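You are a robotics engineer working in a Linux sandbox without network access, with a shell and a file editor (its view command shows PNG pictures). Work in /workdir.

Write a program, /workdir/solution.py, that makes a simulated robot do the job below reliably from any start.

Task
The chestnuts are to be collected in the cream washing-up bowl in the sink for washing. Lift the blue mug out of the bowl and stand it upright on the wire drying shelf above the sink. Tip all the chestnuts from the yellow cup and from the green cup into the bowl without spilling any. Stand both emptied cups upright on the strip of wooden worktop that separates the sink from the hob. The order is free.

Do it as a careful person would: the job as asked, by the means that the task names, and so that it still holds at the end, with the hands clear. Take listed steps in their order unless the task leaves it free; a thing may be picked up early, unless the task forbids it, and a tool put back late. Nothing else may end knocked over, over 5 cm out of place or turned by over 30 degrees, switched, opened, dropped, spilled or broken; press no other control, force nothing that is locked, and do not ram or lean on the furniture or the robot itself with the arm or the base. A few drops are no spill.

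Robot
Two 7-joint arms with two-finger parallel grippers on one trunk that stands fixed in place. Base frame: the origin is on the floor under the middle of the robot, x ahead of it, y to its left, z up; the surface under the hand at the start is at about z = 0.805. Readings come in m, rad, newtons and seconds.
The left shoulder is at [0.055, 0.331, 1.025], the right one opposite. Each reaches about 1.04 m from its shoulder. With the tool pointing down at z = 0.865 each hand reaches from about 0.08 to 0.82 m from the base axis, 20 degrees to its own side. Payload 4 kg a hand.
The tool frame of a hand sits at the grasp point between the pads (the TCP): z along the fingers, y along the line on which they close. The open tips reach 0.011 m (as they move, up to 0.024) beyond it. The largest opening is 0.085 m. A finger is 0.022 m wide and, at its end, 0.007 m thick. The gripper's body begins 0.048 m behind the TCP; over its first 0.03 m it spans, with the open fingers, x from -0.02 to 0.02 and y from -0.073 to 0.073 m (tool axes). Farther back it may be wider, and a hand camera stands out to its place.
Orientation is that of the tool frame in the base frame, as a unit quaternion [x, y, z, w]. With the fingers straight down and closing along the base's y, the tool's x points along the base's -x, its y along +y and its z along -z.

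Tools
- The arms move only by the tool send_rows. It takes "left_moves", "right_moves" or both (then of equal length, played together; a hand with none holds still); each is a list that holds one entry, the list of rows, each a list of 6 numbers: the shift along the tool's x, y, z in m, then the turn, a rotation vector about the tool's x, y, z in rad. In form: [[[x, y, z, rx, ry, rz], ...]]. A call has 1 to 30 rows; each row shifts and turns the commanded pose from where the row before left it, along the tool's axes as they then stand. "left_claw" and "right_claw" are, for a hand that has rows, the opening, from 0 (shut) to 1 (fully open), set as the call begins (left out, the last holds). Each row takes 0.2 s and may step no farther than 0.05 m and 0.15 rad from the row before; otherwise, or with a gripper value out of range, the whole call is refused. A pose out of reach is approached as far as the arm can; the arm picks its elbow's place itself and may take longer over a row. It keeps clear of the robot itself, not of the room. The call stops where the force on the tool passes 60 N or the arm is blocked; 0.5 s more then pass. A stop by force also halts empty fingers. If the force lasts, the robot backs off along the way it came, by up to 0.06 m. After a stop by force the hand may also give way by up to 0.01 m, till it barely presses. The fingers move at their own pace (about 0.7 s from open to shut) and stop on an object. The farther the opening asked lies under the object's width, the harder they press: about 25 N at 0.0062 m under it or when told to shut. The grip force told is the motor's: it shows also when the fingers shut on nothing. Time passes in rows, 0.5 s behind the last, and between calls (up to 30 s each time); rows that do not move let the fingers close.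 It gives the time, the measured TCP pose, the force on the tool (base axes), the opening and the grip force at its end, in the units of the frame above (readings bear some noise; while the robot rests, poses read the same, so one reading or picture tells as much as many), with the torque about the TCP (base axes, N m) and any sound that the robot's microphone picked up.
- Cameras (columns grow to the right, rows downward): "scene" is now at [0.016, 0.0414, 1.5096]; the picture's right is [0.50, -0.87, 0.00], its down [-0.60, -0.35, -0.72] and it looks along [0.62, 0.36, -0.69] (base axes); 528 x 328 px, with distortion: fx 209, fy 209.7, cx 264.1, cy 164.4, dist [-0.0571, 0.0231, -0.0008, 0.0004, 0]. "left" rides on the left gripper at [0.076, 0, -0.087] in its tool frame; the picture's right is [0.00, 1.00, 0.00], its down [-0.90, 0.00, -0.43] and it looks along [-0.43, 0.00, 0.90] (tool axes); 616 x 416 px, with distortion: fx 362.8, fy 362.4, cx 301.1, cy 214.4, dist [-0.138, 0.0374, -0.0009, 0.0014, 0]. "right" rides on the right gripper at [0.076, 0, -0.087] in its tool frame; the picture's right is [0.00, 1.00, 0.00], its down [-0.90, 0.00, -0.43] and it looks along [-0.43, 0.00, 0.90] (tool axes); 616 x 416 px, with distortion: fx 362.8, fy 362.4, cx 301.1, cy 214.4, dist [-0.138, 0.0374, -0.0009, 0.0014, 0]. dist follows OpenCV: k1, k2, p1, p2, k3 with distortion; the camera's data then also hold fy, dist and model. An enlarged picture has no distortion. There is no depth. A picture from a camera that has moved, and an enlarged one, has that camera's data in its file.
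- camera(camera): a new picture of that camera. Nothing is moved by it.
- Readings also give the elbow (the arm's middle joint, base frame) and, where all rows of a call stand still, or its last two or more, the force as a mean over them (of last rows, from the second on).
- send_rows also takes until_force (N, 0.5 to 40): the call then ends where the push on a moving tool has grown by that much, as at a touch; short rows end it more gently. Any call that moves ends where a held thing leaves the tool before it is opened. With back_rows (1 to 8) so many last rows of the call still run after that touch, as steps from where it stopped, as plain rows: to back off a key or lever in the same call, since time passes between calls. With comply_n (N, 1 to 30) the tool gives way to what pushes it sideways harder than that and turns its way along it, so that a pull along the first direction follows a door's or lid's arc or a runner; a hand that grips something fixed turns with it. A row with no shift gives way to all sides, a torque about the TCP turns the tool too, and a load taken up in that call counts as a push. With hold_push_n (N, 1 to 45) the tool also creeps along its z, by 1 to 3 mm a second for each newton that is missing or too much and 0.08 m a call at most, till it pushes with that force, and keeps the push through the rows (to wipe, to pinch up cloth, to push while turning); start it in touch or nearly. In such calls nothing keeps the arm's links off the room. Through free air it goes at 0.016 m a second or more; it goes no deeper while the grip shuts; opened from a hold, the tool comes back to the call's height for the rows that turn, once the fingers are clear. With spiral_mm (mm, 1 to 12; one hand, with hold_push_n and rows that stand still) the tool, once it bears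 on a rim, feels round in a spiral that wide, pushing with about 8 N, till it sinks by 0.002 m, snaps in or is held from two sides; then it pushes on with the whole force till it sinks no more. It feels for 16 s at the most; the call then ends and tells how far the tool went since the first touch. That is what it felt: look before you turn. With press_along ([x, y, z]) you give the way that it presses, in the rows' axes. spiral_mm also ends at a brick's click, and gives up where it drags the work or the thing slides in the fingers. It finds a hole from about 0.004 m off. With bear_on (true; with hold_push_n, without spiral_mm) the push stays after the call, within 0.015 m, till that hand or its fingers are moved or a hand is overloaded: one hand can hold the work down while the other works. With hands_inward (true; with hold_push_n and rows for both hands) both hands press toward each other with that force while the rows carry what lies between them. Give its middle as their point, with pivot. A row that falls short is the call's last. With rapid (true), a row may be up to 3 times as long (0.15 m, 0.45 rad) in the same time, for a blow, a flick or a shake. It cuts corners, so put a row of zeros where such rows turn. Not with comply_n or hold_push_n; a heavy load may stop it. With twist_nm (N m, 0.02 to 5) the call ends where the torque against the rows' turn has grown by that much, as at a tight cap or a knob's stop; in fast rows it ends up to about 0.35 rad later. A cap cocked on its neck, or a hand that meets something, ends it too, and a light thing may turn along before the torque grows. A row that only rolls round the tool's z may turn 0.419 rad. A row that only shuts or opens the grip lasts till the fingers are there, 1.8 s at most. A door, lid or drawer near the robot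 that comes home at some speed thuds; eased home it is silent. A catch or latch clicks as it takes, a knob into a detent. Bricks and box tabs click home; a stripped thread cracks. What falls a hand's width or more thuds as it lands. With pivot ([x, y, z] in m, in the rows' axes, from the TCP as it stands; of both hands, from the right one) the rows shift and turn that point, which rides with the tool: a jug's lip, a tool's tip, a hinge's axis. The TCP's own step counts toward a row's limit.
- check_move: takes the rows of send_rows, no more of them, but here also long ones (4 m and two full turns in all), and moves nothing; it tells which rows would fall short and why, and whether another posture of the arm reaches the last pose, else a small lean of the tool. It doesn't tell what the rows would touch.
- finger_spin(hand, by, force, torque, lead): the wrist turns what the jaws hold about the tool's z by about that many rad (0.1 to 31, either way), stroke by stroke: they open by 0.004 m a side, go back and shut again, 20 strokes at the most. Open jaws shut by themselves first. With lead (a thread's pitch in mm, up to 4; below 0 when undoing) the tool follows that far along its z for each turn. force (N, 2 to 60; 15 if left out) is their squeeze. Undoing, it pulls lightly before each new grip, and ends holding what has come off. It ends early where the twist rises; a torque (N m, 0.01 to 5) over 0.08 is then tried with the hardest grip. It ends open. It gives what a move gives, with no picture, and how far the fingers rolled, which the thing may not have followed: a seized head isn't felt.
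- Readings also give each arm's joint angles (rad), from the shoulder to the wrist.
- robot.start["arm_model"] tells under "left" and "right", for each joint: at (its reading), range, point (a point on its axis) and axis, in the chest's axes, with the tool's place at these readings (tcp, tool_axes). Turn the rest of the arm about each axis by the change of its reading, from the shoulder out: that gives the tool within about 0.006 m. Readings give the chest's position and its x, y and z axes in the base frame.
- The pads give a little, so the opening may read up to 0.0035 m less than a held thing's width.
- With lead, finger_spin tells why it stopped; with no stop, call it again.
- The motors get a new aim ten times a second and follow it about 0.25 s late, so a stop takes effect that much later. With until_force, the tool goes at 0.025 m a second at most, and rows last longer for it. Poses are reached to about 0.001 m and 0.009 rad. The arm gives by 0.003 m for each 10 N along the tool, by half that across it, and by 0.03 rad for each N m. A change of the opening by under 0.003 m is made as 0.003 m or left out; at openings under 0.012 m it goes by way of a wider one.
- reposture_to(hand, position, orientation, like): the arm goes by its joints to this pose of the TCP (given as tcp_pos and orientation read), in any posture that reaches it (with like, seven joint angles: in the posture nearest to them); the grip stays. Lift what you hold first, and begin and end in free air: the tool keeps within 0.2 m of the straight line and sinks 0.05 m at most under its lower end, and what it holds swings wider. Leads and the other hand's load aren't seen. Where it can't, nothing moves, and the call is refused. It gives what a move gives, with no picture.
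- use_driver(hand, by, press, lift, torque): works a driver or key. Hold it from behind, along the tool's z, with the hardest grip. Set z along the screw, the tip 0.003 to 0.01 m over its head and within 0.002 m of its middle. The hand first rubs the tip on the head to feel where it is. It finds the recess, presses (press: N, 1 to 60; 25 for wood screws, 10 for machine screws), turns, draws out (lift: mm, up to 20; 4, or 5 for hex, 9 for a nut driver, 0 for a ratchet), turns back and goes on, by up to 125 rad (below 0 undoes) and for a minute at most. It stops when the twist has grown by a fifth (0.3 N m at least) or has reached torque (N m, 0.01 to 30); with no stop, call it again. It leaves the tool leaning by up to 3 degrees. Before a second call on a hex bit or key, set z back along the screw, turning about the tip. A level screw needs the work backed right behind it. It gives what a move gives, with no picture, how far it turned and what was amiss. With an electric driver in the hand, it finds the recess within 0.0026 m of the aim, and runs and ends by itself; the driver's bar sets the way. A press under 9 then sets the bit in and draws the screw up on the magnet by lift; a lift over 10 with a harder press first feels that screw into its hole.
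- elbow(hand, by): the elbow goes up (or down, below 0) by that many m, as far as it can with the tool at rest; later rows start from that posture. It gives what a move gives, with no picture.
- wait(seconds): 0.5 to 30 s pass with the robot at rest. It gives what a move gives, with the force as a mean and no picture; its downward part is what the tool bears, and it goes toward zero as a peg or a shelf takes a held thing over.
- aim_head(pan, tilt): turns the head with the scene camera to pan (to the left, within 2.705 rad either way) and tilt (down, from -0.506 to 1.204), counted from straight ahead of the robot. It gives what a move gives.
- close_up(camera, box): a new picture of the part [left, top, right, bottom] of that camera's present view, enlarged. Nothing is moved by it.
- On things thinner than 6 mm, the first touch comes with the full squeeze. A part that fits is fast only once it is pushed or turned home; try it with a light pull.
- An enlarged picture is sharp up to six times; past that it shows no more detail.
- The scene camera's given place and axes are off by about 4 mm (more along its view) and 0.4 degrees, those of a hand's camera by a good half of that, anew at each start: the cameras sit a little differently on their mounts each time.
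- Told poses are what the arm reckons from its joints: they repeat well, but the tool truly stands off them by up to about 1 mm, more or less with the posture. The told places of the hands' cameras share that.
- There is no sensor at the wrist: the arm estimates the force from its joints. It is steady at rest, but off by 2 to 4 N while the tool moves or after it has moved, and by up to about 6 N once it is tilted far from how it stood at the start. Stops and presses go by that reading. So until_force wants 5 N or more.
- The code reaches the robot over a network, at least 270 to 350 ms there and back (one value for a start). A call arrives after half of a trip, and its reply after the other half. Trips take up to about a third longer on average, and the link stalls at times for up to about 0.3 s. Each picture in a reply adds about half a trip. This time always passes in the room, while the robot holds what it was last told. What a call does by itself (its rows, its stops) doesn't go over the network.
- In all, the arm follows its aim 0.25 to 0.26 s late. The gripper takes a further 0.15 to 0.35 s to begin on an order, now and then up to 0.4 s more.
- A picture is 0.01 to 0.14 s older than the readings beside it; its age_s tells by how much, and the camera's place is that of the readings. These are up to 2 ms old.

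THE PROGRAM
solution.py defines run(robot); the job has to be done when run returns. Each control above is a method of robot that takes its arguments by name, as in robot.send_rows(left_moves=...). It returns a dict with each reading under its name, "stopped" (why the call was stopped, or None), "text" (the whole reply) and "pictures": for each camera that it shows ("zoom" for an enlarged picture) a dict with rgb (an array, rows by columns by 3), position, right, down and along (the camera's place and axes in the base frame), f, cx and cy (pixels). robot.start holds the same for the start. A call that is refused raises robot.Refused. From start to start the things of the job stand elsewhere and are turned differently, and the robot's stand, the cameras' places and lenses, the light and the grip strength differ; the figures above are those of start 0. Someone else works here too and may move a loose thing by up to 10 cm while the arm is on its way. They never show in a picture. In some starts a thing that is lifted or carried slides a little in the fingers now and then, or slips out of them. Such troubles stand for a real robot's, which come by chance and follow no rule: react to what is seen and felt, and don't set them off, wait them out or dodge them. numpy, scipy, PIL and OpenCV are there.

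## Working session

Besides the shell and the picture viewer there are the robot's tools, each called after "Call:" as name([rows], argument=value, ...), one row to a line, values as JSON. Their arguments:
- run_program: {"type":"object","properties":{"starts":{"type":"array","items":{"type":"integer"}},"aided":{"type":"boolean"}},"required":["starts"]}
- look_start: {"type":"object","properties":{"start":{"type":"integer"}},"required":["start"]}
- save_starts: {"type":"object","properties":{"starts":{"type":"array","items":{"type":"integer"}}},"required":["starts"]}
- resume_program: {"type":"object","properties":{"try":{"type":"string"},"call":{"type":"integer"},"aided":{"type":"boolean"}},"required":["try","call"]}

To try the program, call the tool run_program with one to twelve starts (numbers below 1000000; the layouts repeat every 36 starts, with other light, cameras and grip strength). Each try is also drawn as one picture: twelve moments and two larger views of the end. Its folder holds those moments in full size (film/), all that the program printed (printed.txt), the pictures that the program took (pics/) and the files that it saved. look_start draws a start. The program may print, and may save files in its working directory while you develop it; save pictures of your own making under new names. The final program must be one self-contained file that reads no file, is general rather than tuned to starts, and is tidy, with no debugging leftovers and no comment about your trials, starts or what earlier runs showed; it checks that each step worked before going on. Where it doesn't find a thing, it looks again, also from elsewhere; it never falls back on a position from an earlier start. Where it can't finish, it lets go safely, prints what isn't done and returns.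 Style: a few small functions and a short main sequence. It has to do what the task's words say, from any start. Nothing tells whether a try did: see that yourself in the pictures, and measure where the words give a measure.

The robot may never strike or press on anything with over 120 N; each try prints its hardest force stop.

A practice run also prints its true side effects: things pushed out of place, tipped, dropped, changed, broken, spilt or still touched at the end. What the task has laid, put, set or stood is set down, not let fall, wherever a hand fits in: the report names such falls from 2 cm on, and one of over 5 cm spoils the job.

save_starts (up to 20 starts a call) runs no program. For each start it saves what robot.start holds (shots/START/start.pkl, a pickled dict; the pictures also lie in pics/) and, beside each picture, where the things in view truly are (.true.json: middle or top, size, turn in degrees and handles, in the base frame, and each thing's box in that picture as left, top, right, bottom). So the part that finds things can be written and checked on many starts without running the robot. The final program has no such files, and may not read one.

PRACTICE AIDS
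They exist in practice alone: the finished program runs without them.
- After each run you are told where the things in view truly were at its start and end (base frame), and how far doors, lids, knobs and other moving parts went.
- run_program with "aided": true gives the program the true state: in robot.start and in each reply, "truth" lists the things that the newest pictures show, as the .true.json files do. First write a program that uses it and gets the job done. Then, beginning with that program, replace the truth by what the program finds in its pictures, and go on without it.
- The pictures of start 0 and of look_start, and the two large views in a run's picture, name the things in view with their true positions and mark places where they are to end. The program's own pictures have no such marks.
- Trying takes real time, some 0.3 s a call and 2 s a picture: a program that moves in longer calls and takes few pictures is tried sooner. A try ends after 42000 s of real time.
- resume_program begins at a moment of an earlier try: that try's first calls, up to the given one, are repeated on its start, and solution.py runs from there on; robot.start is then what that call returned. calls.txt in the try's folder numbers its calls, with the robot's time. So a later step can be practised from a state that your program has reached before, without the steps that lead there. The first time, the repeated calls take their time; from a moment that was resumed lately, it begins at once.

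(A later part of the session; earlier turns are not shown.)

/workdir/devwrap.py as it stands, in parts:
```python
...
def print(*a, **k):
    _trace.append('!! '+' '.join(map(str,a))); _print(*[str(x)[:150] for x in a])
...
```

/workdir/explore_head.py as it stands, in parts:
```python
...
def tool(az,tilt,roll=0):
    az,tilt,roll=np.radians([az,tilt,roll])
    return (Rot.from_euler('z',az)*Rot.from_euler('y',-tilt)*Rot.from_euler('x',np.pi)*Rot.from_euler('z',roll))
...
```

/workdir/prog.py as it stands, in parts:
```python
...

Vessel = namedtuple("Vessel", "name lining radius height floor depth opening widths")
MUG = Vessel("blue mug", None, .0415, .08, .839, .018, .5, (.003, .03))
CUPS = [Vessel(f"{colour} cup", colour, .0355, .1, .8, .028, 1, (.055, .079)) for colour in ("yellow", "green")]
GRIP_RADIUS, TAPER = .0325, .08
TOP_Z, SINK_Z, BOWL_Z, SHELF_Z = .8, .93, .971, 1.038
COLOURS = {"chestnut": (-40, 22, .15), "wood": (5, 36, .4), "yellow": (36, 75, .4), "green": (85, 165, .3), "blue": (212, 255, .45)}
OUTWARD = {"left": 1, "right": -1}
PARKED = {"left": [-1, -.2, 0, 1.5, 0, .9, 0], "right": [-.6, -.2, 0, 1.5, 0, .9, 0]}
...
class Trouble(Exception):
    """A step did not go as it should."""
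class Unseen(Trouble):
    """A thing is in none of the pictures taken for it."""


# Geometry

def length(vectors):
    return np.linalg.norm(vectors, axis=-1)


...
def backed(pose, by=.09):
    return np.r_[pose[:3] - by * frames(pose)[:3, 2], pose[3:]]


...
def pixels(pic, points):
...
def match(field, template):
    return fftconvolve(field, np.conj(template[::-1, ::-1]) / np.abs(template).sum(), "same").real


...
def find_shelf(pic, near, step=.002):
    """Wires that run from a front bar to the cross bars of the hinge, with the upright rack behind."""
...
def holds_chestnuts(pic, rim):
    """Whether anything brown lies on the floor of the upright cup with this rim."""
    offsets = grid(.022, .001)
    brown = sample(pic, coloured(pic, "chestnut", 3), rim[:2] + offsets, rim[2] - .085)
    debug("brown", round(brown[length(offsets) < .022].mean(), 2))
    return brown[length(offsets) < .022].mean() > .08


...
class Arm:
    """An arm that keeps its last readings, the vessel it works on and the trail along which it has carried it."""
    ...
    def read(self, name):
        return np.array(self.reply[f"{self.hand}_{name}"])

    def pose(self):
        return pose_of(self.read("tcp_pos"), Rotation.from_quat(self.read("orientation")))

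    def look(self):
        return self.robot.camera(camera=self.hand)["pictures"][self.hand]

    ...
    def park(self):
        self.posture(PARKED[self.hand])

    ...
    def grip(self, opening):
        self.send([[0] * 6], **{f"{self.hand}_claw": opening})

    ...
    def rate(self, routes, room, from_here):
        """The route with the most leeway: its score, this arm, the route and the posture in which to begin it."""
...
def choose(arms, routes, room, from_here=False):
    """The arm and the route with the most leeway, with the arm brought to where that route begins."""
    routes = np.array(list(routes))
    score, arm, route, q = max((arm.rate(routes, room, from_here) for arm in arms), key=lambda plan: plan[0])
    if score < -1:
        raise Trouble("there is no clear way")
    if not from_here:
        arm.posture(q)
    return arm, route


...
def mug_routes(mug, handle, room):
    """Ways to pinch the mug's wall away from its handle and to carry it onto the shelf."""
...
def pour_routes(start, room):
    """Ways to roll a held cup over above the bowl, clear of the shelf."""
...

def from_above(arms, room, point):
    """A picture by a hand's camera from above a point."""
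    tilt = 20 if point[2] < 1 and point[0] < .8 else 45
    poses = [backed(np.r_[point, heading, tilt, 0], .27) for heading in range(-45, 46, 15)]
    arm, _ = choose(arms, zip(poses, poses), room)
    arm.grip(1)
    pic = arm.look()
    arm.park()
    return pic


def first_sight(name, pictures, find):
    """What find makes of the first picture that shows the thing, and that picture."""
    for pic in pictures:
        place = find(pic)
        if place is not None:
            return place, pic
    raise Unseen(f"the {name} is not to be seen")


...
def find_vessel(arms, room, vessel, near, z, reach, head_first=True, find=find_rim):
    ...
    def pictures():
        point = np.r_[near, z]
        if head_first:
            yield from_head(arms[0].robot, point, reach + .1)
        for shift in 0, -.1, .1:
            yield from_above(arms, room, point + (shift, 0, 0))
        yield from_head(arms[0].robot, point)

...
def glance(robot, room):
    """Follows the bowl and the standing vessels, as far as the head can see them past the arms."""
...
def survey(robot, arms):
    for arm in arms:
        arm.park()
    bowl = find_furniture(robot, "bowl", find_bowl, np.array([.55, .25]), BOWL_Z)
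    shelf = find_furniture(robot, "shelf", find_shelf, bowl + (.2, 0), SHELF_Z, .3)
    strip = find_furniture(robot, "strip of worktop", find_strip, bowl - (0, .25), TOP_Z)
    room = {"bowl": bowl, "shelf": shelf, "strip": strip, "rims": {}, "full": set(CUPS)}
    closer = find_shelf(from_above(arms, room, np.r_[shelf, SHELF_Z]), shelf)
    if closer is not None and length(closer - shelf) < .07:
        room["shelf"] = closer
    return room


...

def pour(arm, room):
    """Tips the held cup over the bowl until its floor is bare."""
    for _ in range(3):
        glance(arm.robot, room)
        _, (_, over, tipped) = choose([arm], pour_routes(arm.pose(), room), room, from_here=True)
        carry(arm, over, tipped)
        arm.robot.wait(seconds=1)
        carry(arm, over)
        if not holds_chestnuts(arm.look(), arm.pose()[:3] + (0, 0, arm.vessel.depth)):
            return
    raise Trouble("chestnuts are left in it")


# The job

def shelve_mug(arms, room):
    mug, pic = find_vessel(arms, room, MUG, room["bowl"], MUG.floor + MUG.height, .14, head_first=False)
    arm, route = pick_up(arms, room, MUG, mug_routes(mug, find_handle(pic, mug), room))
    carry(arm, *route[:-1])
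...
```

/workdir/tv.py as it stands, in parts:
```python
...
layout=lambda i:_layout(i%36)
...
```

```bash
cd /workdir && cat devwrap.py && ls && ls runs 2>/dev/null | tail -5
```

```text
# ---- development recorder
import pickle as _pickle, sys as _sys
np.set_printoptions(precision=3, suppress=True, linewidth=220)
_trace=[]
_print=print
def debug(*a):
    _trace.append('      '+_sys._getframe(2).f_code.co_name+' '+' '.join(map(str,a)))
def print(*a, **k):
    _trace.append('!! '+' '.join(map(str,a))); _print(*[str(x)[:150] for x in a])
def _where():
    f=_sys._getframe(2); names=[]
    while f and f.f_code.co_name!='run':
        if f.f_code.co_name not in('look','send','move','go','<genexpr>','first_sight','pictures','persist','<lambda>'): names.append(f.f_code.co_name)
        f=f.f_back
    return '/'.join(names[::-1])
class _Rec:
    def __init__(s, r): s._r=r; s.start=r.start; s.Refused=r.Refused; s.log=[]; s.n=0; s.last=r.start
    def __getattr__(s, name):
        f=getattr(s._r,name)
        def call(**kw):
            out=f(**kw); s.n+=1; tag=_where()
            if 'clock' in out: s.last=out
            for c,p in (out.get('pictures') or {}).items():
                s.log.append(dict(n=s.n,cam=c,pic=p,truth=out.get('truth'),tag=tag,state={k:v for k,v in s.last.items() if k not in('pictures','text','truth','arm_model')}))
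                _trace.append(f"  #{s.n} pic {c} {tag}")
            if name in('send_rows','reposture_to'):
                h=kw.get('hand') or ('left' if 'left_moves' in kw else 'right')
                extra={k:v for k,v in out.items() if not k.startswith(('left','right','chest','head','text','clock','stopped','truth','pictures'))}
                _trace.append(f"  #{s.n} {out['clock']} {tag.split('/')[-1]} {h[0]} {np.array(out[h+'_tcp_pos'])} w{out[h+'_grip_width']} g{out[h+'_gripper_force']} F{out[h+'_wrist_force']} q{np.array(out[h+'_joint angles']).round(2)} {(out['stopped'] or '')[:200]} {extra or ''}")
            return out
        return call
_run=run
def run(robot):
    r=_Rec(robot)
    try: _run(r)
    finally:
        _pickle.dump(r.log,open('log.pkl','wb')); open('trace.txt','w').write('\n'.join(_trace)+'\n')
aided_main.py
camlib.py
devwrap.py
explore_head.py
fallen_main.py
kin.py
motion.py
old
pics
plan0.py
prog.py
runs
sheet.py
shots
slips.py
solution.py
start0
stats.py
stress.py
t1.py
t10.py
t11.py
t11b.py
t12.py
t13.py
t14.py
t15.py
t16.py
t17.py
t18.py
t19.py
t2.py
t20.py
t3.py
t4.py
t5.py
t6.py
t7.py
t8.py
t9.py
tmp
tq.py
tr.py
tv.py
vision.py
vt.py
040_start107144
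040_start73
040_start82
040_start88
041_start107144
```

```bash
cd /workdir && sed -n 295,365p prog.py; wc prog.py; cat stats.py; cat tv.py
```

```text
        return self.read("gripper_force") > 5 and least < self.read("grip_width") < most

    def posture(self, q):
        tool = self.chain.forward(np.array([q]))[0][0]
        goal = {"position": tool[:3, 3].tolist(), "orientation": Rotation.from_matrix(tool[:3, :3]).as_quat().tolist()}
        for _ in range(4):
            try:
                self.reply = self.robot.reposture_to(hand=self.hand, like=list(map(float, q)), **goal)
                if self.reply["stopped"]:
                    raise Trouble(self.reply["stopped"])
                return
            except self.robot.Refused as refusal:
                debug("refused", refusal)
                self.move(self.pose() + (0, 0, .02, 0, 0, 0))
        raise Trouble("the arm finds no way to change its posture")

    def park(self):
        self.posture(PARKED[self.hand])

    def send(self, rows, **options):
        self.reply = self.robot.send_rows(**{f"{self.hand}_moves": [rows]}, **options)
        return not self.reply["stopped"]

    def grip(self, opening):
        self.send([[0] * 6], **{f"{self.hand}_claw": opening})

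    def move(self, pose, pace=.02, **options):
        """Heads straight for a pose, by pace metres a row, and tells whether nothing stopped it."""
        start = self.pose()
        change = pose - start
        change[3:] = (change[3:] + 180) % 360 - 180
        count = int(max(length(change[:3]), np.abs(change[3:]).sum() / 180) / pace) + 1
        tools = frames(np.linspace(start, start + change, count + 1))
        steps = np.linalg.inv(tools[:-1]) @ tools[1:]
        rows = np.c_[steps[:, :3, 3], Rotation.from_matrix(steps[:, :3, :3]).as_rotvec()].tolist()
        return all(self.send(rows[i:i + 30], **options) for i in range(0, count, 30))

    def go(self, *poses, **options):
        """Goes through poses that have to be reached."""
        for pose in poses:
            self.trail.append(self.pose())
            if not self.move(pose, **options) or length(self.read("tcp_pos") - pose[:3]) > .015:
                raise Trouble(self.reply["stopped"] or "the arm fell short")

    def rate(self, routes, room, from_here):
        """The route with the most leeway: its score, this arm, the route and the posture in which to begin it."""
        chain, now, tools = self.chain, self.read("joint angles"), frames(routes)
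        wrists = tools[..., :3, 3] - .31 * tools[..., :3, 2] - chain.points[1]
        in_reach = (np.abs(length(wrists) - .49) < .243).all(1)
        routes, wrists = routes[in_reach], wrists[in_reach, 0]
        if not len(routes):
            return -np.inf, self, None, None
        if from_here:
            q, margins = np.tile(now, (len(routes), 1)), []
        else:
            swing = np.repeat([-.8, 0, .8], len(routes))
            routes, wrists = np.tile(routes, (3, 1, 1)), np.tile(wrists, (3, 1))
            q = np.tile([0, .4, 0, 1.5, 0, .9, 0], (len(routes), 1))
            q[:, 0], q[:, 2] = swing - OUTWARD[self.hand] * np.arctan2(wrists[:, 1], wrists[:, 0]), swing
            q = (chain.follow(q, routes[:, 0], 25)[0] + np.pi) % (2 * np.pi) - np.pi
            margins = [chain.margins(now + share * (q - now), room) for share in (.25, .5, .75, 1)]
        first = q
        for leg, share in itertools.product(range(routes.shape[1] - 1), np.linspace(.2, 1, 5)):
            q, ease = chain.follow(q, routes[:, leg] * (1 - share) + routes[:, leg + 1] * share, 4)
            margins += [chain.margins(q, room), ease[:, None] / .03]
        score = -np.log(np.exp(-3 * np.concatenate(margins, 1)).sum(1)) / 3
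        best = score.argmax()
        debug(self.hand, len(routes), 'score', round(score[best], 2), 'min', round(np.concatenate(margins, 1)[best].min(), 2), routes[best, min(2, routes.shape[1] - 1)].round(3).tolist(), routes[best, -1].round(3).tolist())
        return score[best], self, routes[best], first[best]


  712  4158 32471 prog.py
exec(open('/workdir/tv.py').read())
np.set_printoptions(precision=0,suppress=True,linewidth=220)
ims=[]
for d,i,L in logs(sys.argv[1]):
    B,c=layout(i); T=open(d+'/trace.txt').read()
    pk=lambda n:[(np.array(list(map(float,m[0].split()))),float(m[1]),float(m[2])) for m in re.findall(n+r' peak \[(.*?)\] (\S+) (\S+)',T)]
    sh=pk('find_shelf')[-1]; st=pk('find_strip')[0]; rims=pk('find_rim')
    sc=[[float(x) for x in re.findall(r'score (\S+) min (\S+)',l)[0]] for l in T.splitlines() if ' score ' in l]
    plans=[];prev=False
    for l in T.splitlines():
        m=re.search(r'(left|right) \d+ score (\S+) min (\S+)',l)
        if m:
            v=(float(m[2]),m[1][0],float(m[3]))
            if prev: plans[-1]=max(plans[-1],v)
            else: plans.append(v)
        prev=bool(m)
    print(i,'shelf',(sh[0]-B-(.23,-.035))*1e3,sh[1],'strip',(st[0]-B-(-.02,-.31))*1e3,st[1],'bowl',[p[1] for p in pk('find_bowl')],'rim min',min(p[1] for p in rims if p[2]>.5),min(p[1] for p in rims if p[2]<.5),'brown',re.findall(r'brown (\S+)',T),'plan',' '.join(f'{p[1]}{p[2]:.1f}' for p in plans),'ref',T.count('refused'),'!!',T.count('!!'))
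    h=[e for e in L if e['cam']=='zoom'][-1]; ims.append(top(h['pic'],B+(0,-.12),.3,.86,.002)[30:270])
tile(ims,6)
import pickle,glob,sys,json,re,numpy as np
def debug(*a): pass
exec(open('/workdir/prog.py').read())
from plan0 import layout as _layout
layout=lambda i:_layout(i%36)
np.set_printoptions(precision=3,suppress=True,linewidth=220)
def top(pic,c,half,z,step,im=None):
    v=sample(pic,pic['rgb'] if im is None else im,c+grid(half,step),z)
    if v.ndim==2: v=np.dstack([v]*3)
    return np.ascontiguousarray(np.uint8(v[::-1,::-1].clip(0,255)))
def tile(ims,cols,out='tmp/a.png',g=.7):
    ims=[np.uint8(255*(i/255.)**g) for i in ims]
    while len(ims)%cols: ims.append(ims[0]*0)
    cv2.imwrite(out,np.vstack([np.hstack(ims[i:i+cols]) for i in range(0,len(ims),cols)])[:,:,::-1])
def logs(pat):
    for d in sorted(glob.glob('runs/'+pat)):
        try: yield d,int(d.split('start')[1]),pickle.load(open(d+'/log.pkl','rb'))
        except FileNotFoundError: pass
```

```bash
cd /workdir && cp prog.py old/prog_041.py && python - <<'EOF'
s=open('prog.py').read()
old=s[s.index('def pour(arm, room):'):s.index('# The job')]
new='''def pour(arm, room):
    """Tips the held cup over the bowl until its floor is bare, aiming anew if the bowl has moved."""
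    glance(arm.robot, room)
    for _ in range(4):
        aim = room["bowl"]
        _, (_, over, tipped) = choose([arm], pour_routes(arm.pose(), room), room, from_here=True)
        carry(arm, over)
        glance(arm.robot, room)
        if length(room["bowl"] - aim) < .025:
            carry(arm, tipped)
            arm.robot.wait(seconds=1)
            carry(arm, over)
            if not holds_chestnuts(arm.look(), arm.pose()[:3] + (0, 0, arm.vessel.depth)):
                return
    raise Trouble("chestnuts are left in it")


'''
open('prog.py','w').write(s.replace(old,new))
EOF
cat > inject.py <<'EOF'

# ---- harness: makes the program's beliefs stale once per vessel, and cuts the first pour short
_rng=np.random.default_rng(5)
_once=set()
_cup_routes,_mug_routes,_pour_routes=cup_routes,mug_routes,pour_routes
_empty_cup,_find_vessel,_carry=empty_cup,find_vessel,carry
def empty_cup(arms, room, cup):
    if cup not in _once:
        _once.add(cup)
        d=np.array([.07 if room["rims"][cup][0]<room["strip"][0] else -.07, 0]) if cup is CUPS[0] else np.array([.0,-.025])
        room["rims"][cup][:2]+=d; print('inject',cup.name,d)
    _empty_cup(arms, room, cup)
def find_vessel(arms, room, vessel, near, z, reach, head_first=True, find=find_rim):
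    place,pic=_find_vessel(arms, room, vessel, near, z, reach, head_first, find)
    if vessel is MUG and MUG not in _once:
        _once.add(MUG); d=room["bowl"]-place; d=.06*d/length(d)
        place=place+d; room["rims"][MUG][:2]=place; print('inject mug',d)
    return place,pic
def carry(arm,*poses):
    if len(poses)==1 and abs(poses[0][5])==155 and 'short' not in _once:
        _once.add('short'); p=poses[0]; poses=[arm.pose()+.2*(p-arm.pose())]; print('inject short pour')
    _carry(arm,*poses)
EOF
cat prog.py inject.py devwrap.py > solution.py && python -c "exec(open('solution.py').read())"
```

```text
(no output)
```

Call:
run_program(starts=[3,13,14])

```text
start 3: the program ran to its end; ended at 434 s after 207 calls; force stops 0; side effects: none; picture: runs/042_start3/film.png
truly, at the start (base frame, m): enamel mug middle [0.47, 0.275, 0.879], turned -90.0 degrees; drying shelf top [0.7, 0.255, 1.038], turned -90.0 degrees; plastic cup middle [0.49, -0.01, 0.85], turned -21.0 degrees; washing up bowl middle [0.47, 0.29, 0.903], turned -90.0 degrees; worktop next to the sink top [0.45, -0.02, 0.8], turned -90.0 degrees; plastic cup middle [0.636, 0.028, 0.85], turned -36.0 degrees; dish cloth middle [0.323, 0.276, 0.931], its own corners [[0.318, 0.374, 0.883], [0.315, 0.185, 0.874], [0.332, 0.179, 0.909], [0.327, 0.365, 0.9]], 15% lying open; sink rail drying shelf middle [0.685, 0.255, 1.036], turned to -0.0 degrees (shut 0.0, open 88.0); pan rail first hook middle [0.809, -0.118, 1.279], slid to 0.0 (shut -0.04, open 0.04); box grater middle [0.8, 0.033, 1.161], turned -90.0 degrees
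truly, at the end (base frame, m): enamel mug middle [0.689, 0.317, 1.078], turned -9.0 degrees; drying shelf top [0.7, 0.255, 1.038], turned -90.0 degrees; plastic cup middle [0.35, -0.022, 0.85], turned 11.0 degrees; washing up bowl middle [0.47, 0.29, 0.903], turned -90.0 degrees; worktop next to the sink top [0.45, -0.02, 0.8], turned -90.0 degrees; plastic cup middle [0.531, -0.019, 0.85], turned -13.0 degrees; pan rail third hook middle [0.808, -0.521, 1.287], slid to 0.0 (shut -0.04, open 0.04)
truly, parts that move: sink rail drying shelf turns from 0 (shut) to 88 (open) degrees: -0 at the start, -0 to -0 on the way, -0 at the end; pan rail first hook slides from -40 (shut) to 40 (open) mm: 0 at the start, 0 to 0 on the way, 0 at the end; brass tap spout turns from -15 (shut) to 45 (open) degrees: 3 at the start, 3 to 3 on the way, 3 at the end; brass tap hot handle turns from 0 (shut) to 120 (open) degrees: 0 at the start, 0 to 0 on the way, 0 at the end; brass tap cold handle turns from 0 (shut) to 120 (open) degrees: 0 at the start, 0 to 0 on the way, 0 at the end; sink rail drying rack slides from -30 (shut) to 0 (open) mm: 0 at the start, 0 to 0 on the way, -0 at the end; sink rail caddy slides from -90 (shut) to 40 (open) mm: -0 at the start, -0 to -0 on the way, -0 at the end; sink rail grater hook slides from -10 (shut) to 10 (open) mm: 0 at the start, 0 to 0 on the way, 0 at the end
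inject mug [ 0.037 -0.047]
blue mug: it is not seen where it was
inject yellow cup [-0.07  0.  ]
yellow cup: it is not seen where it was
inject short pour
inject green cup [ 0.    -0.025]

start 13: the program ran to its end; ended at 391 s after 207 calls; force stops 0; side effects: none; picture: runs/042_start13/film.png
truly, at the start (base frame, m): enamel mug middle [0.57, 0.475, 0.879], turned -90.0 degrees; drying shelf top [0.8, 0.455, 1.038], turned -90.0 degrees; plastic cup middle [0.473, 0.223, 0.85], turned 149.0 degrees; washing up bowl middle [0.57, 0.49, 0.903], turned -90.0 degrees; worktop next to the sink top [0.55, 0.18, 0.8], turned -90.0 degrees; plastic cup middle [0.732, 0.177, 0.85], turned -103.0 degrees; dish cloth middle [0.423, 0.476, 0.931], its own corners [[0.418, 0.574, 0.883], [0.415, 0.385, 0.874], [0.432, 0.379, 0.909], [0.427, 0.565, 0.9]], 15% lying open
truly, at the end (base frame, m): enamel mug middle [0.783, 0.398, 1.078], turned -8.0 degrees; plastic cup middle [0.451, 0.179, 0.85], turned 149.0 degrees; washing up bowl middle [0.57, 0.49, 0.903], turned -90.0 degrees; plastic cup middle [0.691, 0.176, 0.85], turned -104.0 degrees; brass tap spout middle [0.434, 0.98, 1.133], turned to 3.0 degrees (shut -15.0, open 45.0); lid middle [0.478, -0.799, 1.024], turned -105.0 degrees; shutter crank middle [0.717, -0.811, 1.554], turned to -0.0 degrees (shut 0.0, open 2880.0); whisk middle [0.634, -0.63, 0.937], turned -90.0 degrees; nook window middle [0.2, -0.875, 1.559], turned to 0.0 degrees (shut 0.0, open 70.0)
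truly, parts that move: brass tap spout turns from -15 (shut) to 45 (open) degrees: 3 at the start, 3 to 3 on the way, 3 at the end; sink rail drying shelf turns from 0 (shut) to 88 (open) degrees: -0 at the start, -0 to -0 on the way, -0 at the end; sink rail drying rack slides from -30 (shut) to 0 (open) mm: 0 at the start, 0 to 0 on the way, -0 at the end; sink rail grater hook slides from -10 (shut) to 10 (open) mm: 0 at the start, 0 to 0 on the way, 0 at the end; pan rail first hook slides from -40 (shut) to 40 (open) mm: 0 at the start, 0 to 0 on the way, 0 at the end; sink rail caddy slides from -90 (shut) to 40 (open) mm: -0 at the start, -0 to -0 on the way, -0 at the end; pan rail second hook slides from -40 (shut) to 40 (open) mm: -0 at the start, -0 to -0 on the way, -0 at the end; shutter crank turns from 0 (shut) to 2880 (open) degrees: -0 at the start, -0 to -0 on the way, -0 at the end
inject mug [0.042 0.042]
blue mug: it is not seen where it was
inject yellow cup [0.07 0.  ]
yellow cup: it is not seen where it was
inject short pour
inject green cup [ 0.    -0.025]

start 14: the program ran to its end; ended at 66 s after 30 calls; force stops 0; side effects: none; picture: runs/042_start14/film.png
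truly, at the start (base frame, m): enamel mug middle [0.67, 0.175, 0.879], turned -90.0 degrees; drying shelf top [0.9, 0.155, 1.038], turned -90.0 degrees; plastic cup middle [0.628, -0.099, 0.85], turned 120.0 degrees; washing up bowl middle [0.67, 0.19, 0.903], turned -90.0 degrees; plastic cup middle [0.756, -0.151, 0.85], turned 74.0 degrees; dish cloth middle [0.523, 0.176, 0.931], its own corners [[0.518, 0.274, 0.883], [0.515, 0.085, 0.874], [0.532, 0.079, 0.909], [0.527, 0.265, 0.9]], 15% lying open
truly, at the end (base frame, m): enamel mug middle [0.67, 0.175, 0.879], turned -90.0 degrees; drying shelf top [0.9, 0.155, 1.038], turned -90.0 degrees; plastic cup middle [0.628, -0.099, 0.85], turned 120.0 degrees; washing up bowl middle [0.67, 0.19, 0.903], turned -90.0 degrees; plastic cup middle [0.756, -0.151, 0.85], turned 74.0 degrees; brass tap spout middle [0.534, 0.68, 1.133], turned to 3.0 degrees (shut -15.0, open 45.0); brass tap hot handle middle [0.46, 0.774, 0.997], turned to 0.0 degrees (shut 0.0, open 120.0); brass tap cold handle middle [0.598, 0.774, 0.997], turned to 0.0 degrees (shut 0.0, open 120.0)
truly, parts that move: brass tap spout turns from -15 (shut) to 45 (open) degrees: 3 at the start, 3 to 3 on the way, 3 at the end; brass tap hot handle turns from 0 (shut) to 120 (open) degrees: 0 at the start, 0 to 0 on the way, 0 at the end; brass tap cold handle turns from 0 (shut) to 120 (open) degrees: 0 at the start, 0 to 0 on the way, 0 at the end; sink rail drying shelf turns from 0 (shut) to 88 (open) degrees: -0 at the start, -0 to -0 on the way, -0 at the end; sink rail drying rack slides from -30 (shut) to 0 (open) mm: 0 at the start, 0 to 0 on the way, 0 at the end; sink rail grater hook slides from -10 (shut) to 10 (open) mm: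 0 at the start, 0 to 0 on the way, 0 at the end; sink rail caddy slides from -90 (shut) to 40 (open) mm: -0 at the start, -0 to -0 on the way, -0 at the end
inject mug [-0.027 -0.054]
blue mug: there is no clear way
Stopped: there is no clear way
Not done: blue mug, yellow cup, green cup
```

```bash
cd /workdir && cut -c1-200 runs/042_start14/trace.txt | tail -42; grep -h brown runs/042_start3/trace.txt runs/042_start13/trace.txt
```

```text
      find_bowl peak [0.667 0.19 ] 0.66 0.47
  #6 pic scene survey/find_furniture/from_head
  #7 pic zoom survey/find_furniture/from_head
      find_shelf peak [0.893 0.152] 0.41 0.25
  #9 pic scene survey/find_furniture/from_head
      find_strip peak [ 0.651 -0.124] 0.91 0.7
      <genexpr> left 15 score 2.63 min 3.17 [0.709, 0.201, 1.229, -15.0, 45.0, 0.0] [0.709, 0.201, 1.229, -15.0, 45.0, 0.0]
      <genexpr> right 9 score 1.5 min 2.03 [0.728, 0.057, 1.229, 30.0, 45.0, 0.0] [0.728, 0.057, 1.229, 30.0, 45.0, 0.0]
  #10 27.3 posture l [0.709 0.201 1.229] w0.0852 g0.0 F[-0.3, 0.7, 0.0] q[ 0.11  0.31 -0.07  1.19 -0.05  0.86  0.11]  
  #11 28.4 grip l [0.709 0.202 1.229] w0.0852 g0.1 F[-0.5, 0.5, -0.1] q[ 0.11  0.31 -0.07  1.19 -0.06  0.86  0.11]  
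  #12 pic left survey/from_above
  #13 32.7 posture l [0.314 0.724 1.339] w0.0852 g0.1 F[-2.0, 0.7, 1.1] q[-0.97 -0.2   0.02  1.5   0.02  0.9  -0.01]  
      find_shelf peak [0.893 0.154] 0.34 0.25
  #15 pic scene see_to/attempt/glance/from_head
      find_bowl peak [0.667 0.187] 0.68 0.47
      <genexpr> left 21 score 2.89 min 3.46 [0.578, 0.211, 1.173, -15.0, 20.0, 0.0] [0.578, 0.211, 1.173, -15.0, 20.0, 0.0]
  #16 38.9 posture l [0.578 0.21  1.173] w0.0852 g0.1 F[-0.9, -1.4, 0.0] q[ 0.2   0.27 -0.03  1.19 -0.    1.33  0.04]  
  #17 39.9 grip l [0.578 0.211 1.173] w0.0852 g0.1 F[-0.9, -1.3, 0.0] q[ 0.2   0.27 -0.03  1.19 -0.01  1.33  0.04]  
  #18 pic left see_to/attempt/shelve_mug/find_vessel/find_vessel/from_above
  #19 44.4 posture l [0.315 0.724 1.339] w0.0852 g0.1 F[-1.7, 1.4, 1.6] q[-0.97 -0.2   0.03  1.5   0.    0.9  -0.  ]  
      find_rim peak [0.668 0.189] 0.93 0.66
!! inject mug [-0.027 -0.054]
      <genexpr> left 159 score -1.11 min -0.95 [0.658, 0.169, 0.901, -15.0, 41.0, 0.0] [0.871, 0.251, 1.1, 0.0, 41.0, 0.0]
!! blue mug: there is no clear way
  #21 pic scene see_to/done/stands/find_vessel/find_vessel/from_head
  #22 pic zoom see_to/done/stands/find_vessel/find_vessel/from_head
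      find_rim peak [0.906 0.016] 0.35 0.66
      <genexpr> left 12 score 1.99 min 2.52 [0.709, 0.203, 1.309, -15.0, 45.0, 0.0] [0.709, 0.203, 1.309, -15.0, 45.0, 0.0]
  #23 51.2 posture l [0.709 0.203 1.309] w0.0852 g0.1 F[-1.6, -0.6, 0.0] q[ 0.13  0.36 -0.06  0.85 -0.04  1.15  0.09]  
  #24 52.3 grip l [0.709 0.203 1.309] w0.0852 g0.0 F[-1.5, -0.7, -0.2] q[ 0.13  0.36 -0.06  0.85 -0.04  1.15  0.09]  
  #25 pic left see_to/done/stands/find_vessel/find_vessel/from_above
  #26 56.7 posture l [0.314 0.725 1.339] w0.0852 g0.1 F[-3.0, -0.5, 1.0] q[-0.96 -0.2   0.04  1.5   0.01  0.9  -0.01]  
      find_rim peak [0.996 0.068] 0.3 0.66
      <genexpr> left 15 score 2.7 min 3.26 [0.609, 0.203, 1.309, -15.0, 45.0, 0.0] [0.609, 0.203, 1.309, -15.0, 45.0, 0.0]
      <genexpr> right 9 score 1.64 min 2.19 [0.628, 0.059, 1.309, 30.0, 45.0, 0.0] [0.628, 0.059, 1.309, 30.0, 45.0, 0.0]
  #27 60.9 posture l [0.608 0.203 1.309] w0.0852 g0.1 F[-2.2, -0.7, 0.0] q[ 0.13  0.1  -0.09  1.2  -0.02  1.06  0.05]  
  #28 61.9 grip l [0.609 0.203 1.309] w0.0852 g0.0 F[-2.2, -0.9, -0.1] q[ 0.13  0.1  -0.09  1.2  -0.02  1.06  0.05]  
  #29 pic left see_to/done/stands/find_vessel/find_vessel/from_above
  #30 66.3 posture l [0.314 0.725 1.339] w0.0852 g0.0 F[-2.0, -1.1, 1.4] q[-0.96 -0.2   0.03  1.5   0.02  0.9  -0.02]  
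      find_rim peak [0.976 0.202] 0.36 0.66
!! Stopped: there is no clear way
!! Not done: blue mug, yellow cup, green cup
      pour brown 0.89
      pour brown 0.0
      pour brown 0.0
      pour brown 0.83
      pour brown 0.0
      pour brown 0.0
```

```bash
cd /workdir && ls shots | head -50 | tr '\n' ' '; nproc; cat > t21.py <<'EOF'
exec(open('/workdir/tv.py').read())
from multiprocessing import Pool
class R: pass
def mk(i):
    r=R(); r.start=pickle.load(open(f'shots/{i}/start.pkl','rb'))
    arms=[Arm(r,h) for h in OUTWARD]
    for a in arms: a.reply={f'{a.hand}_joint angles':PARKED[a.hand]}
    B,_=layout(i); B=np.array(B)[:2]
    return arms,{"bowl":B,"shelf":B+(.23,-.035),"strip":B+(-.02,-.31),"rims":{},"full":set(CUPS)}
def job(a):
    i,dx,dy=a
    arms,room=mk(i)
    routes=np.array(list(mug_routes(room['bowl']+(dx,dy),-90,room)))
    best=max((arm.rate(routes,room,False) for arm in arms),key=lambda p:p[0])
    return best[0],(best[2][2,3:5] if best[2] is not None else None)
if __name__=='__main__':
  for i in map(int,sys.argv[1:]):
    xs=(.06,.03,0,-.03,-.06); ys=(.08,.04,0,-.04)
    with Pool(4) as p: out=p.map(job,[(i,x,y) for x in xs for y in ys])
    print(i,layout(i)[0])
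    for k,x in enumerate(xs): print(f'{x:5}',' | '.join(f'{s:5.1f} {h[0]:4.0f} {h[1]:3.0f}' for s,h in out[k*4:k*4+4]))
EOF
time python t21.py 0 5 14
```

```text
0 1 10 11 12 13 14 15 16 17 18 19 2 20 21 22 23 24 25 26 27 28 29 3 30 31 32 33 34 35 4 5 6 7 8 9 2
0 [0.47 0.49]
 0.06   0.9   75  17 |   1.7   60  25 |   1.7   60  25 |   1.7   60  25
 0.03   2.0   90  25 |   2.1   90  25 |   2.1   90  25 |   1.9  -75  33
    0   0.7   75  41 |   1.2   45  17 |   1.9  -45  25 |   2.1  -45  33
-0.03   1.7   75  25 |   1.9   75  33 |   2.1  -45  25 |   2.2  -45  25
-0.06   1.5   90  25 |   1.5   90  25 |   1.5   90  25 |   1.3   90  17
5 [0.57 0.14]
 0.06   0.8   90  41 |   1.5   60  41 |   1.7   45  41 |   1.6  -75  41
 0.03   1.3   90  41 |   1.5   60  33 |   1.7   45  33 |   1.8  -90  41
    0   0.6   75  41 |   0.8   45  25 |   1.5  -45  33 |   1.7  -45  41
-0.03   1.1   75  41 |   1.1   75  41 |   1.5  -45  33 |   1.7  -60  33
-0.06   1.0   90  41 |   1.0   90  41 |   1.3  -90  33 |   1.3  -90  33
14 [0.67 0.19]
 0.06   0.4   75  41 |   1.1   60  41 |   1.1   45  41 |   1.1   30  41
 0.03   0.5   75  41 |   1.0   60  41 |   1.0   60  41 |   1.0  -30  41
    0   0.1   75  41 |   0.1   75  41 |   0.8  -30  41 |   1.1  -45  41
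-0.03  -1.8   75  41 |  -1.4  -45  41 |   0.4  -45  41 |   1.1  -60  41
-0.06  -1.8   75  41 |  -1.7  -75  41 |   0.1  -75  41 |   0.7  -75  41
real	0m56.023s
user	1m43.297s
sys	0m4.114s
```

```bash
cd /workdir && python - <<'EOF'
s=open('prog.py').read()
def rep(a,b):
    global s
    assert s.count(a)==1,a
    s=s.replace(a,b)
rep('''    """A thing is in none of the pictures taken for it."""
''','''    """A thing is in none of the pictures taken for it."""


class NoWay(Trouble):
    """No route is within reach and clear of the room."""
''')
rep('raise Trouble("there is no clear way")','raise NoWay("there is no clear way")')
rep(s[s.index('def from_above'):s.index('def first_sight')],'''def from_above(arms, room, *points):
    """Pictures by a hand's camera from above those of the points that an arm can get to."""
    for point in points:
        tilt = 20 if point[2] < 1 and point[0] < .8 else 45
        poses = [backed(np.r_[point, heading, tilt, 0], .27) for heading in range(-45, 46, 15)]
        try:
            arm, _ = choose(arms, zip(poses, poses), room)
        except NoWay:
            continue
        arm.grip(1)
        pic = arm.look()
        arm.park()
        yield pic


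''')
rep('''        for shift in 0, -.1, .1:
            yield from_above(arms, room, point + (shift, 0, 0))
''','''        yield from from_above(arms, room, point, point - (.1, 0, 0), point + (.1, 0, 0))
''')
rep('''    closer = find_shelf(from_above(arms, room, np.r_[shelf, SHELF_Z]), shelf)
    if closer is not None and length(closer - shelf) < .07:
        room["shelf"] = closer
''','''    for pic in from_above(arms, room, np.r_[shelf, SHELF_Z]):
        closer = find_shelf(pic, shelf)
        if closer is not None and length(closer - shelf) < .07:
            room["shelf"] = closer
''')
open('prog.py','w').write(s)
EOF
cat prog.py inject.py devwrap.py > solution.py && python -c "exec(open('solution.py').read())"
```

```text
(no output)
```

Call:
run_program(starts=[14,21])

```text
start 14: the program ran to its end; ended at 382 s after 196 calls; force stops 0; side effects: none; picture: runs/043_start14/film.png
truly, at the start (base frame, m): enamel mug middle [0.67, 0.175, 0.879], turned -90.0 degrees; drying shelf top [0.9, 0.155, 1.038], turned -90.0 degrees; plastic cup middle [0.628, -0.099, 0.85], turned 120.0 degrees; washing up bowl middle [0.67, 0.19, 0.903], turned -90.0 degrees; plastic cup middle [0.756, -0.151, 0.85], turned 74.0 degrees; dish cloth middle [0.523, 0.176, 0.931], its own corners [[0.518, 0.274, 0.883], [0.515, 0.085, 0.874], [0.532, 0.079, 0.909], [0.527, 0.265, 0.9]], 15% lying open
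truly, at the end (base frame, m): enamel mug middle [0.878, 0.208, 1.078], turned -53.0 degrees; drying shelf top [0.9, 0.155, 1.038], turned -90.0 degrees; plastic cup middle [0.607, -0.122, 0.85], turned 132.0 degrees; washing up bowl middle [0.67, 0.19, 0.903], turned -90.0 degrees; plastic cup middle [0.787, -0.123, 0.85], turned 74.0 degrees
truly, parts that move: brass tap spout turns from -15 (shut) to 45 (open) degrees: 3 at the start, 3 to 3 on the way, 3 at the end; brass tap hot handle turns from 0 (shut) to 120 (open) degrees: 0 at the start, 0 to 0 on the way, 0 at the end; brass tap cold handle turns from 0 (shut) to 120 (open) degrees: 0 at the start, 0 to 0 on the way, 0 at the end; sink rail drying shelf turns from 0 (shut) to 88 (open) degrees: -0 at the start, -0 to -0 on the way, -0 at the end; sink rail drying rack slides from -30 (shut) to 0 (open) mm: 0 at the start, 0 to 0 on the way, -0 at the end; sink rail grater hook slides from -10 (shut) to 10 (open) mm: 0 at the start, 0 to 0 on the way, 0 at the end; sink rail caddy slides from -90 (shut) to 40 (open) mm: -0 at the start, -0 to -0 on the way, -0 at the end; pan rail first hook slides from -40 (shut) to 40 (open) mm: 0 at the start, 0 to 0 on the way, 0 at the end
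inject mug [-0.027 -0.054]
blue mug: there is no clear way
inject yellow cup [0.07 0.  ]
yellow cup: it is not seen where it was
inject short pour
inject green cup [ 0.    -0.025]

start 21: the program ran to its end; ended at 386 s after 196 calls; force stops 0; side effects: none; picture: runs/043_start21/film.png
truly, at the start (base frame, m): enamel mug middle [0.67, 0.175, 0.879], turned -90.0 degrees; drying shelf top [0.9, 0.155, 1.038], turned -90.0 degrees; plastic cup middle [0.506, -0.11, 0.85], turned 35.0 degrees; washing up bowl middle [0.67, 0.19, 0.903], turned -90.0 degrees; worktop next to the sink top [0.65, -0.12, 0.8], turned -90.0 degrees; plastic cup middle [0.745, -0.071, 0.85], turned -70.0 degrees; dish cloth middle [0.523, 0.176, 0.931], its own corners [[0.518, 0.274, 0.883], [0.515, 0.085, 0.874], [0.532, 0.079, 0.909], [0.527, 0.265, 0.9]], 15% lying open
truly, at the end (base frame, m): enamel mug middle [0.88, 0.209, 1.078], turned -51.0 degrees; drying shelf top [0.9, 0.155, 1.038], turned -90.0 degrees; plastic cup middle [0.519, -0.127, 0.85], turned 36.0 degrees; washing up bowl middle [0.67, 0.19, 0.903], turned -90.0 degrees; worktop next to the sink top [0.65, -0.12, 0.8], turned -90.0 degrees; plastic cup middle [0.729, -0.127, 0.85], turned -85.0 degrees
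truly, parts that move: brass tap spout turns from -15 (shut) to 45 (open) degrees: 3 at the start, 3 to 3 on the way, 3 at the end; brass tap hot handle turns from 0 (shut) to 120 (open) degrees: 0 at the start, 0 to 0 on the way, 0 at the end; brass tap cold handle turns from 0 (shut) to 120 (open) degrees: 0 at the start, 0 to 0 on the way, 0 at the end; sink rail drying shelf turns from 0 (shut) to 88 (open) degrees: -0 at the start, -0 to -0 on the way, -0 at the end; sink rail drying rack slides from -30 (shut) to 0 (open) mm: 0 at the start, 0 to 0 on the way, -0 at the end; sink rail grater hook slides from -10 (shut) to 10 (open) mm: 0 at the start, 0 to 0 on the way, 0 at the end; sink rail caddy slides from -90 (shut) to 40 (open) mm: -0 at the start, -0 to -0 on the way, -0 at the end; pan rail first hook slides from -40 (shut) to 40 (open) mm: 0 at the start, 0 to 0 on the way, 0 at the end
inject mug [-0.033 -0.05 ]
blue mug: there is no clear way
inject yellow cup [0.07 0.  ]
yellow cup: it is not seen where it was
inject short pour
inject green cup [ 0.    -0.025]
```

```bash
cd /workdir && cat > build.py <<'EOF'
import re
s=open('/workdir/prog.py').read()
s=''.join(l for l in s.splitlines(True) if not re.match(r'\s*debug\(',l) and '# debug' not in l)
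s=s.replace('except self.robot.Refused as refusal:','except self.robot.Refused:')
open('/workdir/solution.py','w').write(s)
EOF
python build.py && awk 'length>120{print FILENAME":"FNR": "length": "$0}' solution.py; grep -n debug solution.py; python -m pyflakes solution.py 2>&1 | head
```

```text
solution.py:22: 132: COLOURS = {"chestnut": (-40, 22, .15), "wood": (5, 36, .4), "yellow": (36, 75, .4), "green": (85, 165, .3), "blue": (212, 255, .45)}
solution.py:123: 124:     return cv2.remap(np.float32(image), pixels(pic, np.insert(places, 2, z, -1)), None, cv2.INTER_LINEAR, borderMode=border)
solution.py:127: 127:     hue, saturation, _ = cv2.split(cv2.cvtColor(cv2.GaussianBlur(pic["rgb"] / np.float32(255), None, blur), cv2.COLOR_RGB2HSV))
solution.py:264: 122:             miss = np.c_[goal[:, :3, 3] - tool[:, :3, 3], .15 * np.cross(tool[:, :3, :3], goal[:, :3, :3], axis=1).sum(2)]
solution.py:391: 148:     for heading, tilt, side, there, shift in itertools.product(range(-90, 91, 15), (17, 25, 33, 41), (-90, 90), range(-60, 61, 30), (-.06, 0, .06)):
python3.13: No module named pyflakes
```

```bash
cd /workdir && python - <<'EOF'
s=open('prog.py').read()
def rep(a,b):
    global s
    assert s.count(a)==1,a
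    s=s.replace(a,b)
rep('''COLOURS = {"chestnut": (-40, 22, .15), "wood": (5, 36, .4), "yellow": (36, 75, .4), "green": (85, 165, .3), "blue": (212, 255, .45)}
''','''# Each colour's range of hues and its least saturation.
COLOURS = {"chestnut": (-40, 22, .15), "wood": (5, 36, .4), "yellow": (36, 75, .4), "green": (85, 165, .3),
           "blue": (212, 255, .45)}
''')
rep('''    return cv2.remap(np.float32(image), pixels(pic, np.insert(places, 2, z, -1)), None, cv2.INTER_LINEAR, borderMode=border)
''','''    sources = pixels(pic, np.insert(places, 2, z, -1))
    return cv2.remap(np.float32(image), sources, None, cv2.INTER_LINEAR, borderMode=border)
''')
rep('''    hue, saturation, _ = cv2.split(cv2.cvtColor(cv2.GaussianBlur(pic["rgb"] / np.float32(255), None, blur), cv2.COLOR_RGB2HSV))
''','''    smooth = cv2.GaussianBlur(pic["rgb"] / np.float32(255), None, blur)
    hue, saturation, _ = cv2.split(cv2.cvtColor(smooth, cv2.COLOR_RGB2HSV))
''')
rep('''            miss = np.c_[goal[:, :3, 3] - tool[:, :3, 3], .15 * np.cross(tool[:, :3, :3], goal[:, :3, :3], axis=1).sum(2)]
''','''            turn = np.cross(tool[:, :3, :3], goal[:, :3, :3], axis=1).sum(2) / 2
            miss = np.c_[goal[:, :3, 3] - tool[:, :3, 3], .3 * turn]
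''')
rep('''    for heading, tilt, side, there, shift in itertools.product(range(-90, 91, 15), (17, 25, 33, 41), (-90, 90), range(-60, 61, 30), (-.06, 0, .06)):
''','''    choices = range(-90, 91, 15), (17, 25, 33, 41), (-90, 90), range(-60, 61, 30), (-.06, 0, .06)
    for heading, tilt, side, there, shift in itertools.product(*choices):
''')
rep('''Vessel = namedtuple(''','''# A vessel stands at height floor, is gripped depth under its rim, and shows one of widths between the fingers.
Vessel = namedtuple(''')
rep('''GRIP_RADIUS, TAPER = .0325, .08
''','''GRIP_RADIUS, TAPER = .0325, .08  # of a cup
''')
open('prog.py','w').write(s)
EOF
python build.py && awk 'length>120{print FILENAME":"FNR": "length}' solution.py; python - <<'EOF'
import ast,collections
src=open('/workdir/solution.py').read(); t=ast.parse(src)
names=collections.Counter(n.id for n in ast.walk(t) if isinstance(n,ast.Name) and isinstance(n.ctx,ast.Load))
attrs=collections.Counter(n.attr for n in ast.walk(t) if isinstance(n,ast.Attribute))
for n in ast.walk(t):
    if isinstance(n,(ast.FunctionDef,ast.ClassDef)) and not names[n.name] and not attrs[n.name]: print('unused',n.name)
    if isinstance(n,ast.Name) and isinstance(n.ctx,ast.Store) and not names[n.id]: print('unused var',n.id,n.lineno)
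exec(src)
EOF
md5sum solution.py; wc -l solution.py; cp solution.py old/final_044.py; python -c "
print([(200003+i*1009)%36 for i in range(36)])
print([200003+i*1009 for i in range(36)])"
```

```text
unused run
unused __init__
unused __init__
unused var _ 622
unused var _ 705
unused var _ 132
unused var _ 267
unused var _ 308
unused var _ 651
unused var _ 658
unused var _ 662
unused var _ 717
unused var _ 279
unused var _ 624
unused var _ 480
unused var _ 624
07069e5a1ce0cbd88ca3045953308094  solution.py
726 solution.py
[23, 24, 25, 26, 27, 28, 29, 30, 31, 32, 33, 34, 35, 0, 1, 2, 3, 4, 5, 6, 7, 8, 9, 10, 11, 12, 13, 14, 15, 16, 17, 18, 19, 20, 21, 22]
[200003, 201012, 202021, 203030, 204039, 205048, 206057, 207066, 208075, 209084, 210093, 211102, 212111, 213120, 214129, 215138, 216147, 217156, 218165, 219174, 220183, 221192, 222201, 223210, 224219, 225228, 226237, 227246, 228255, 229264, 230273, 231282, 232291, 233300, 234309, 235318]
```

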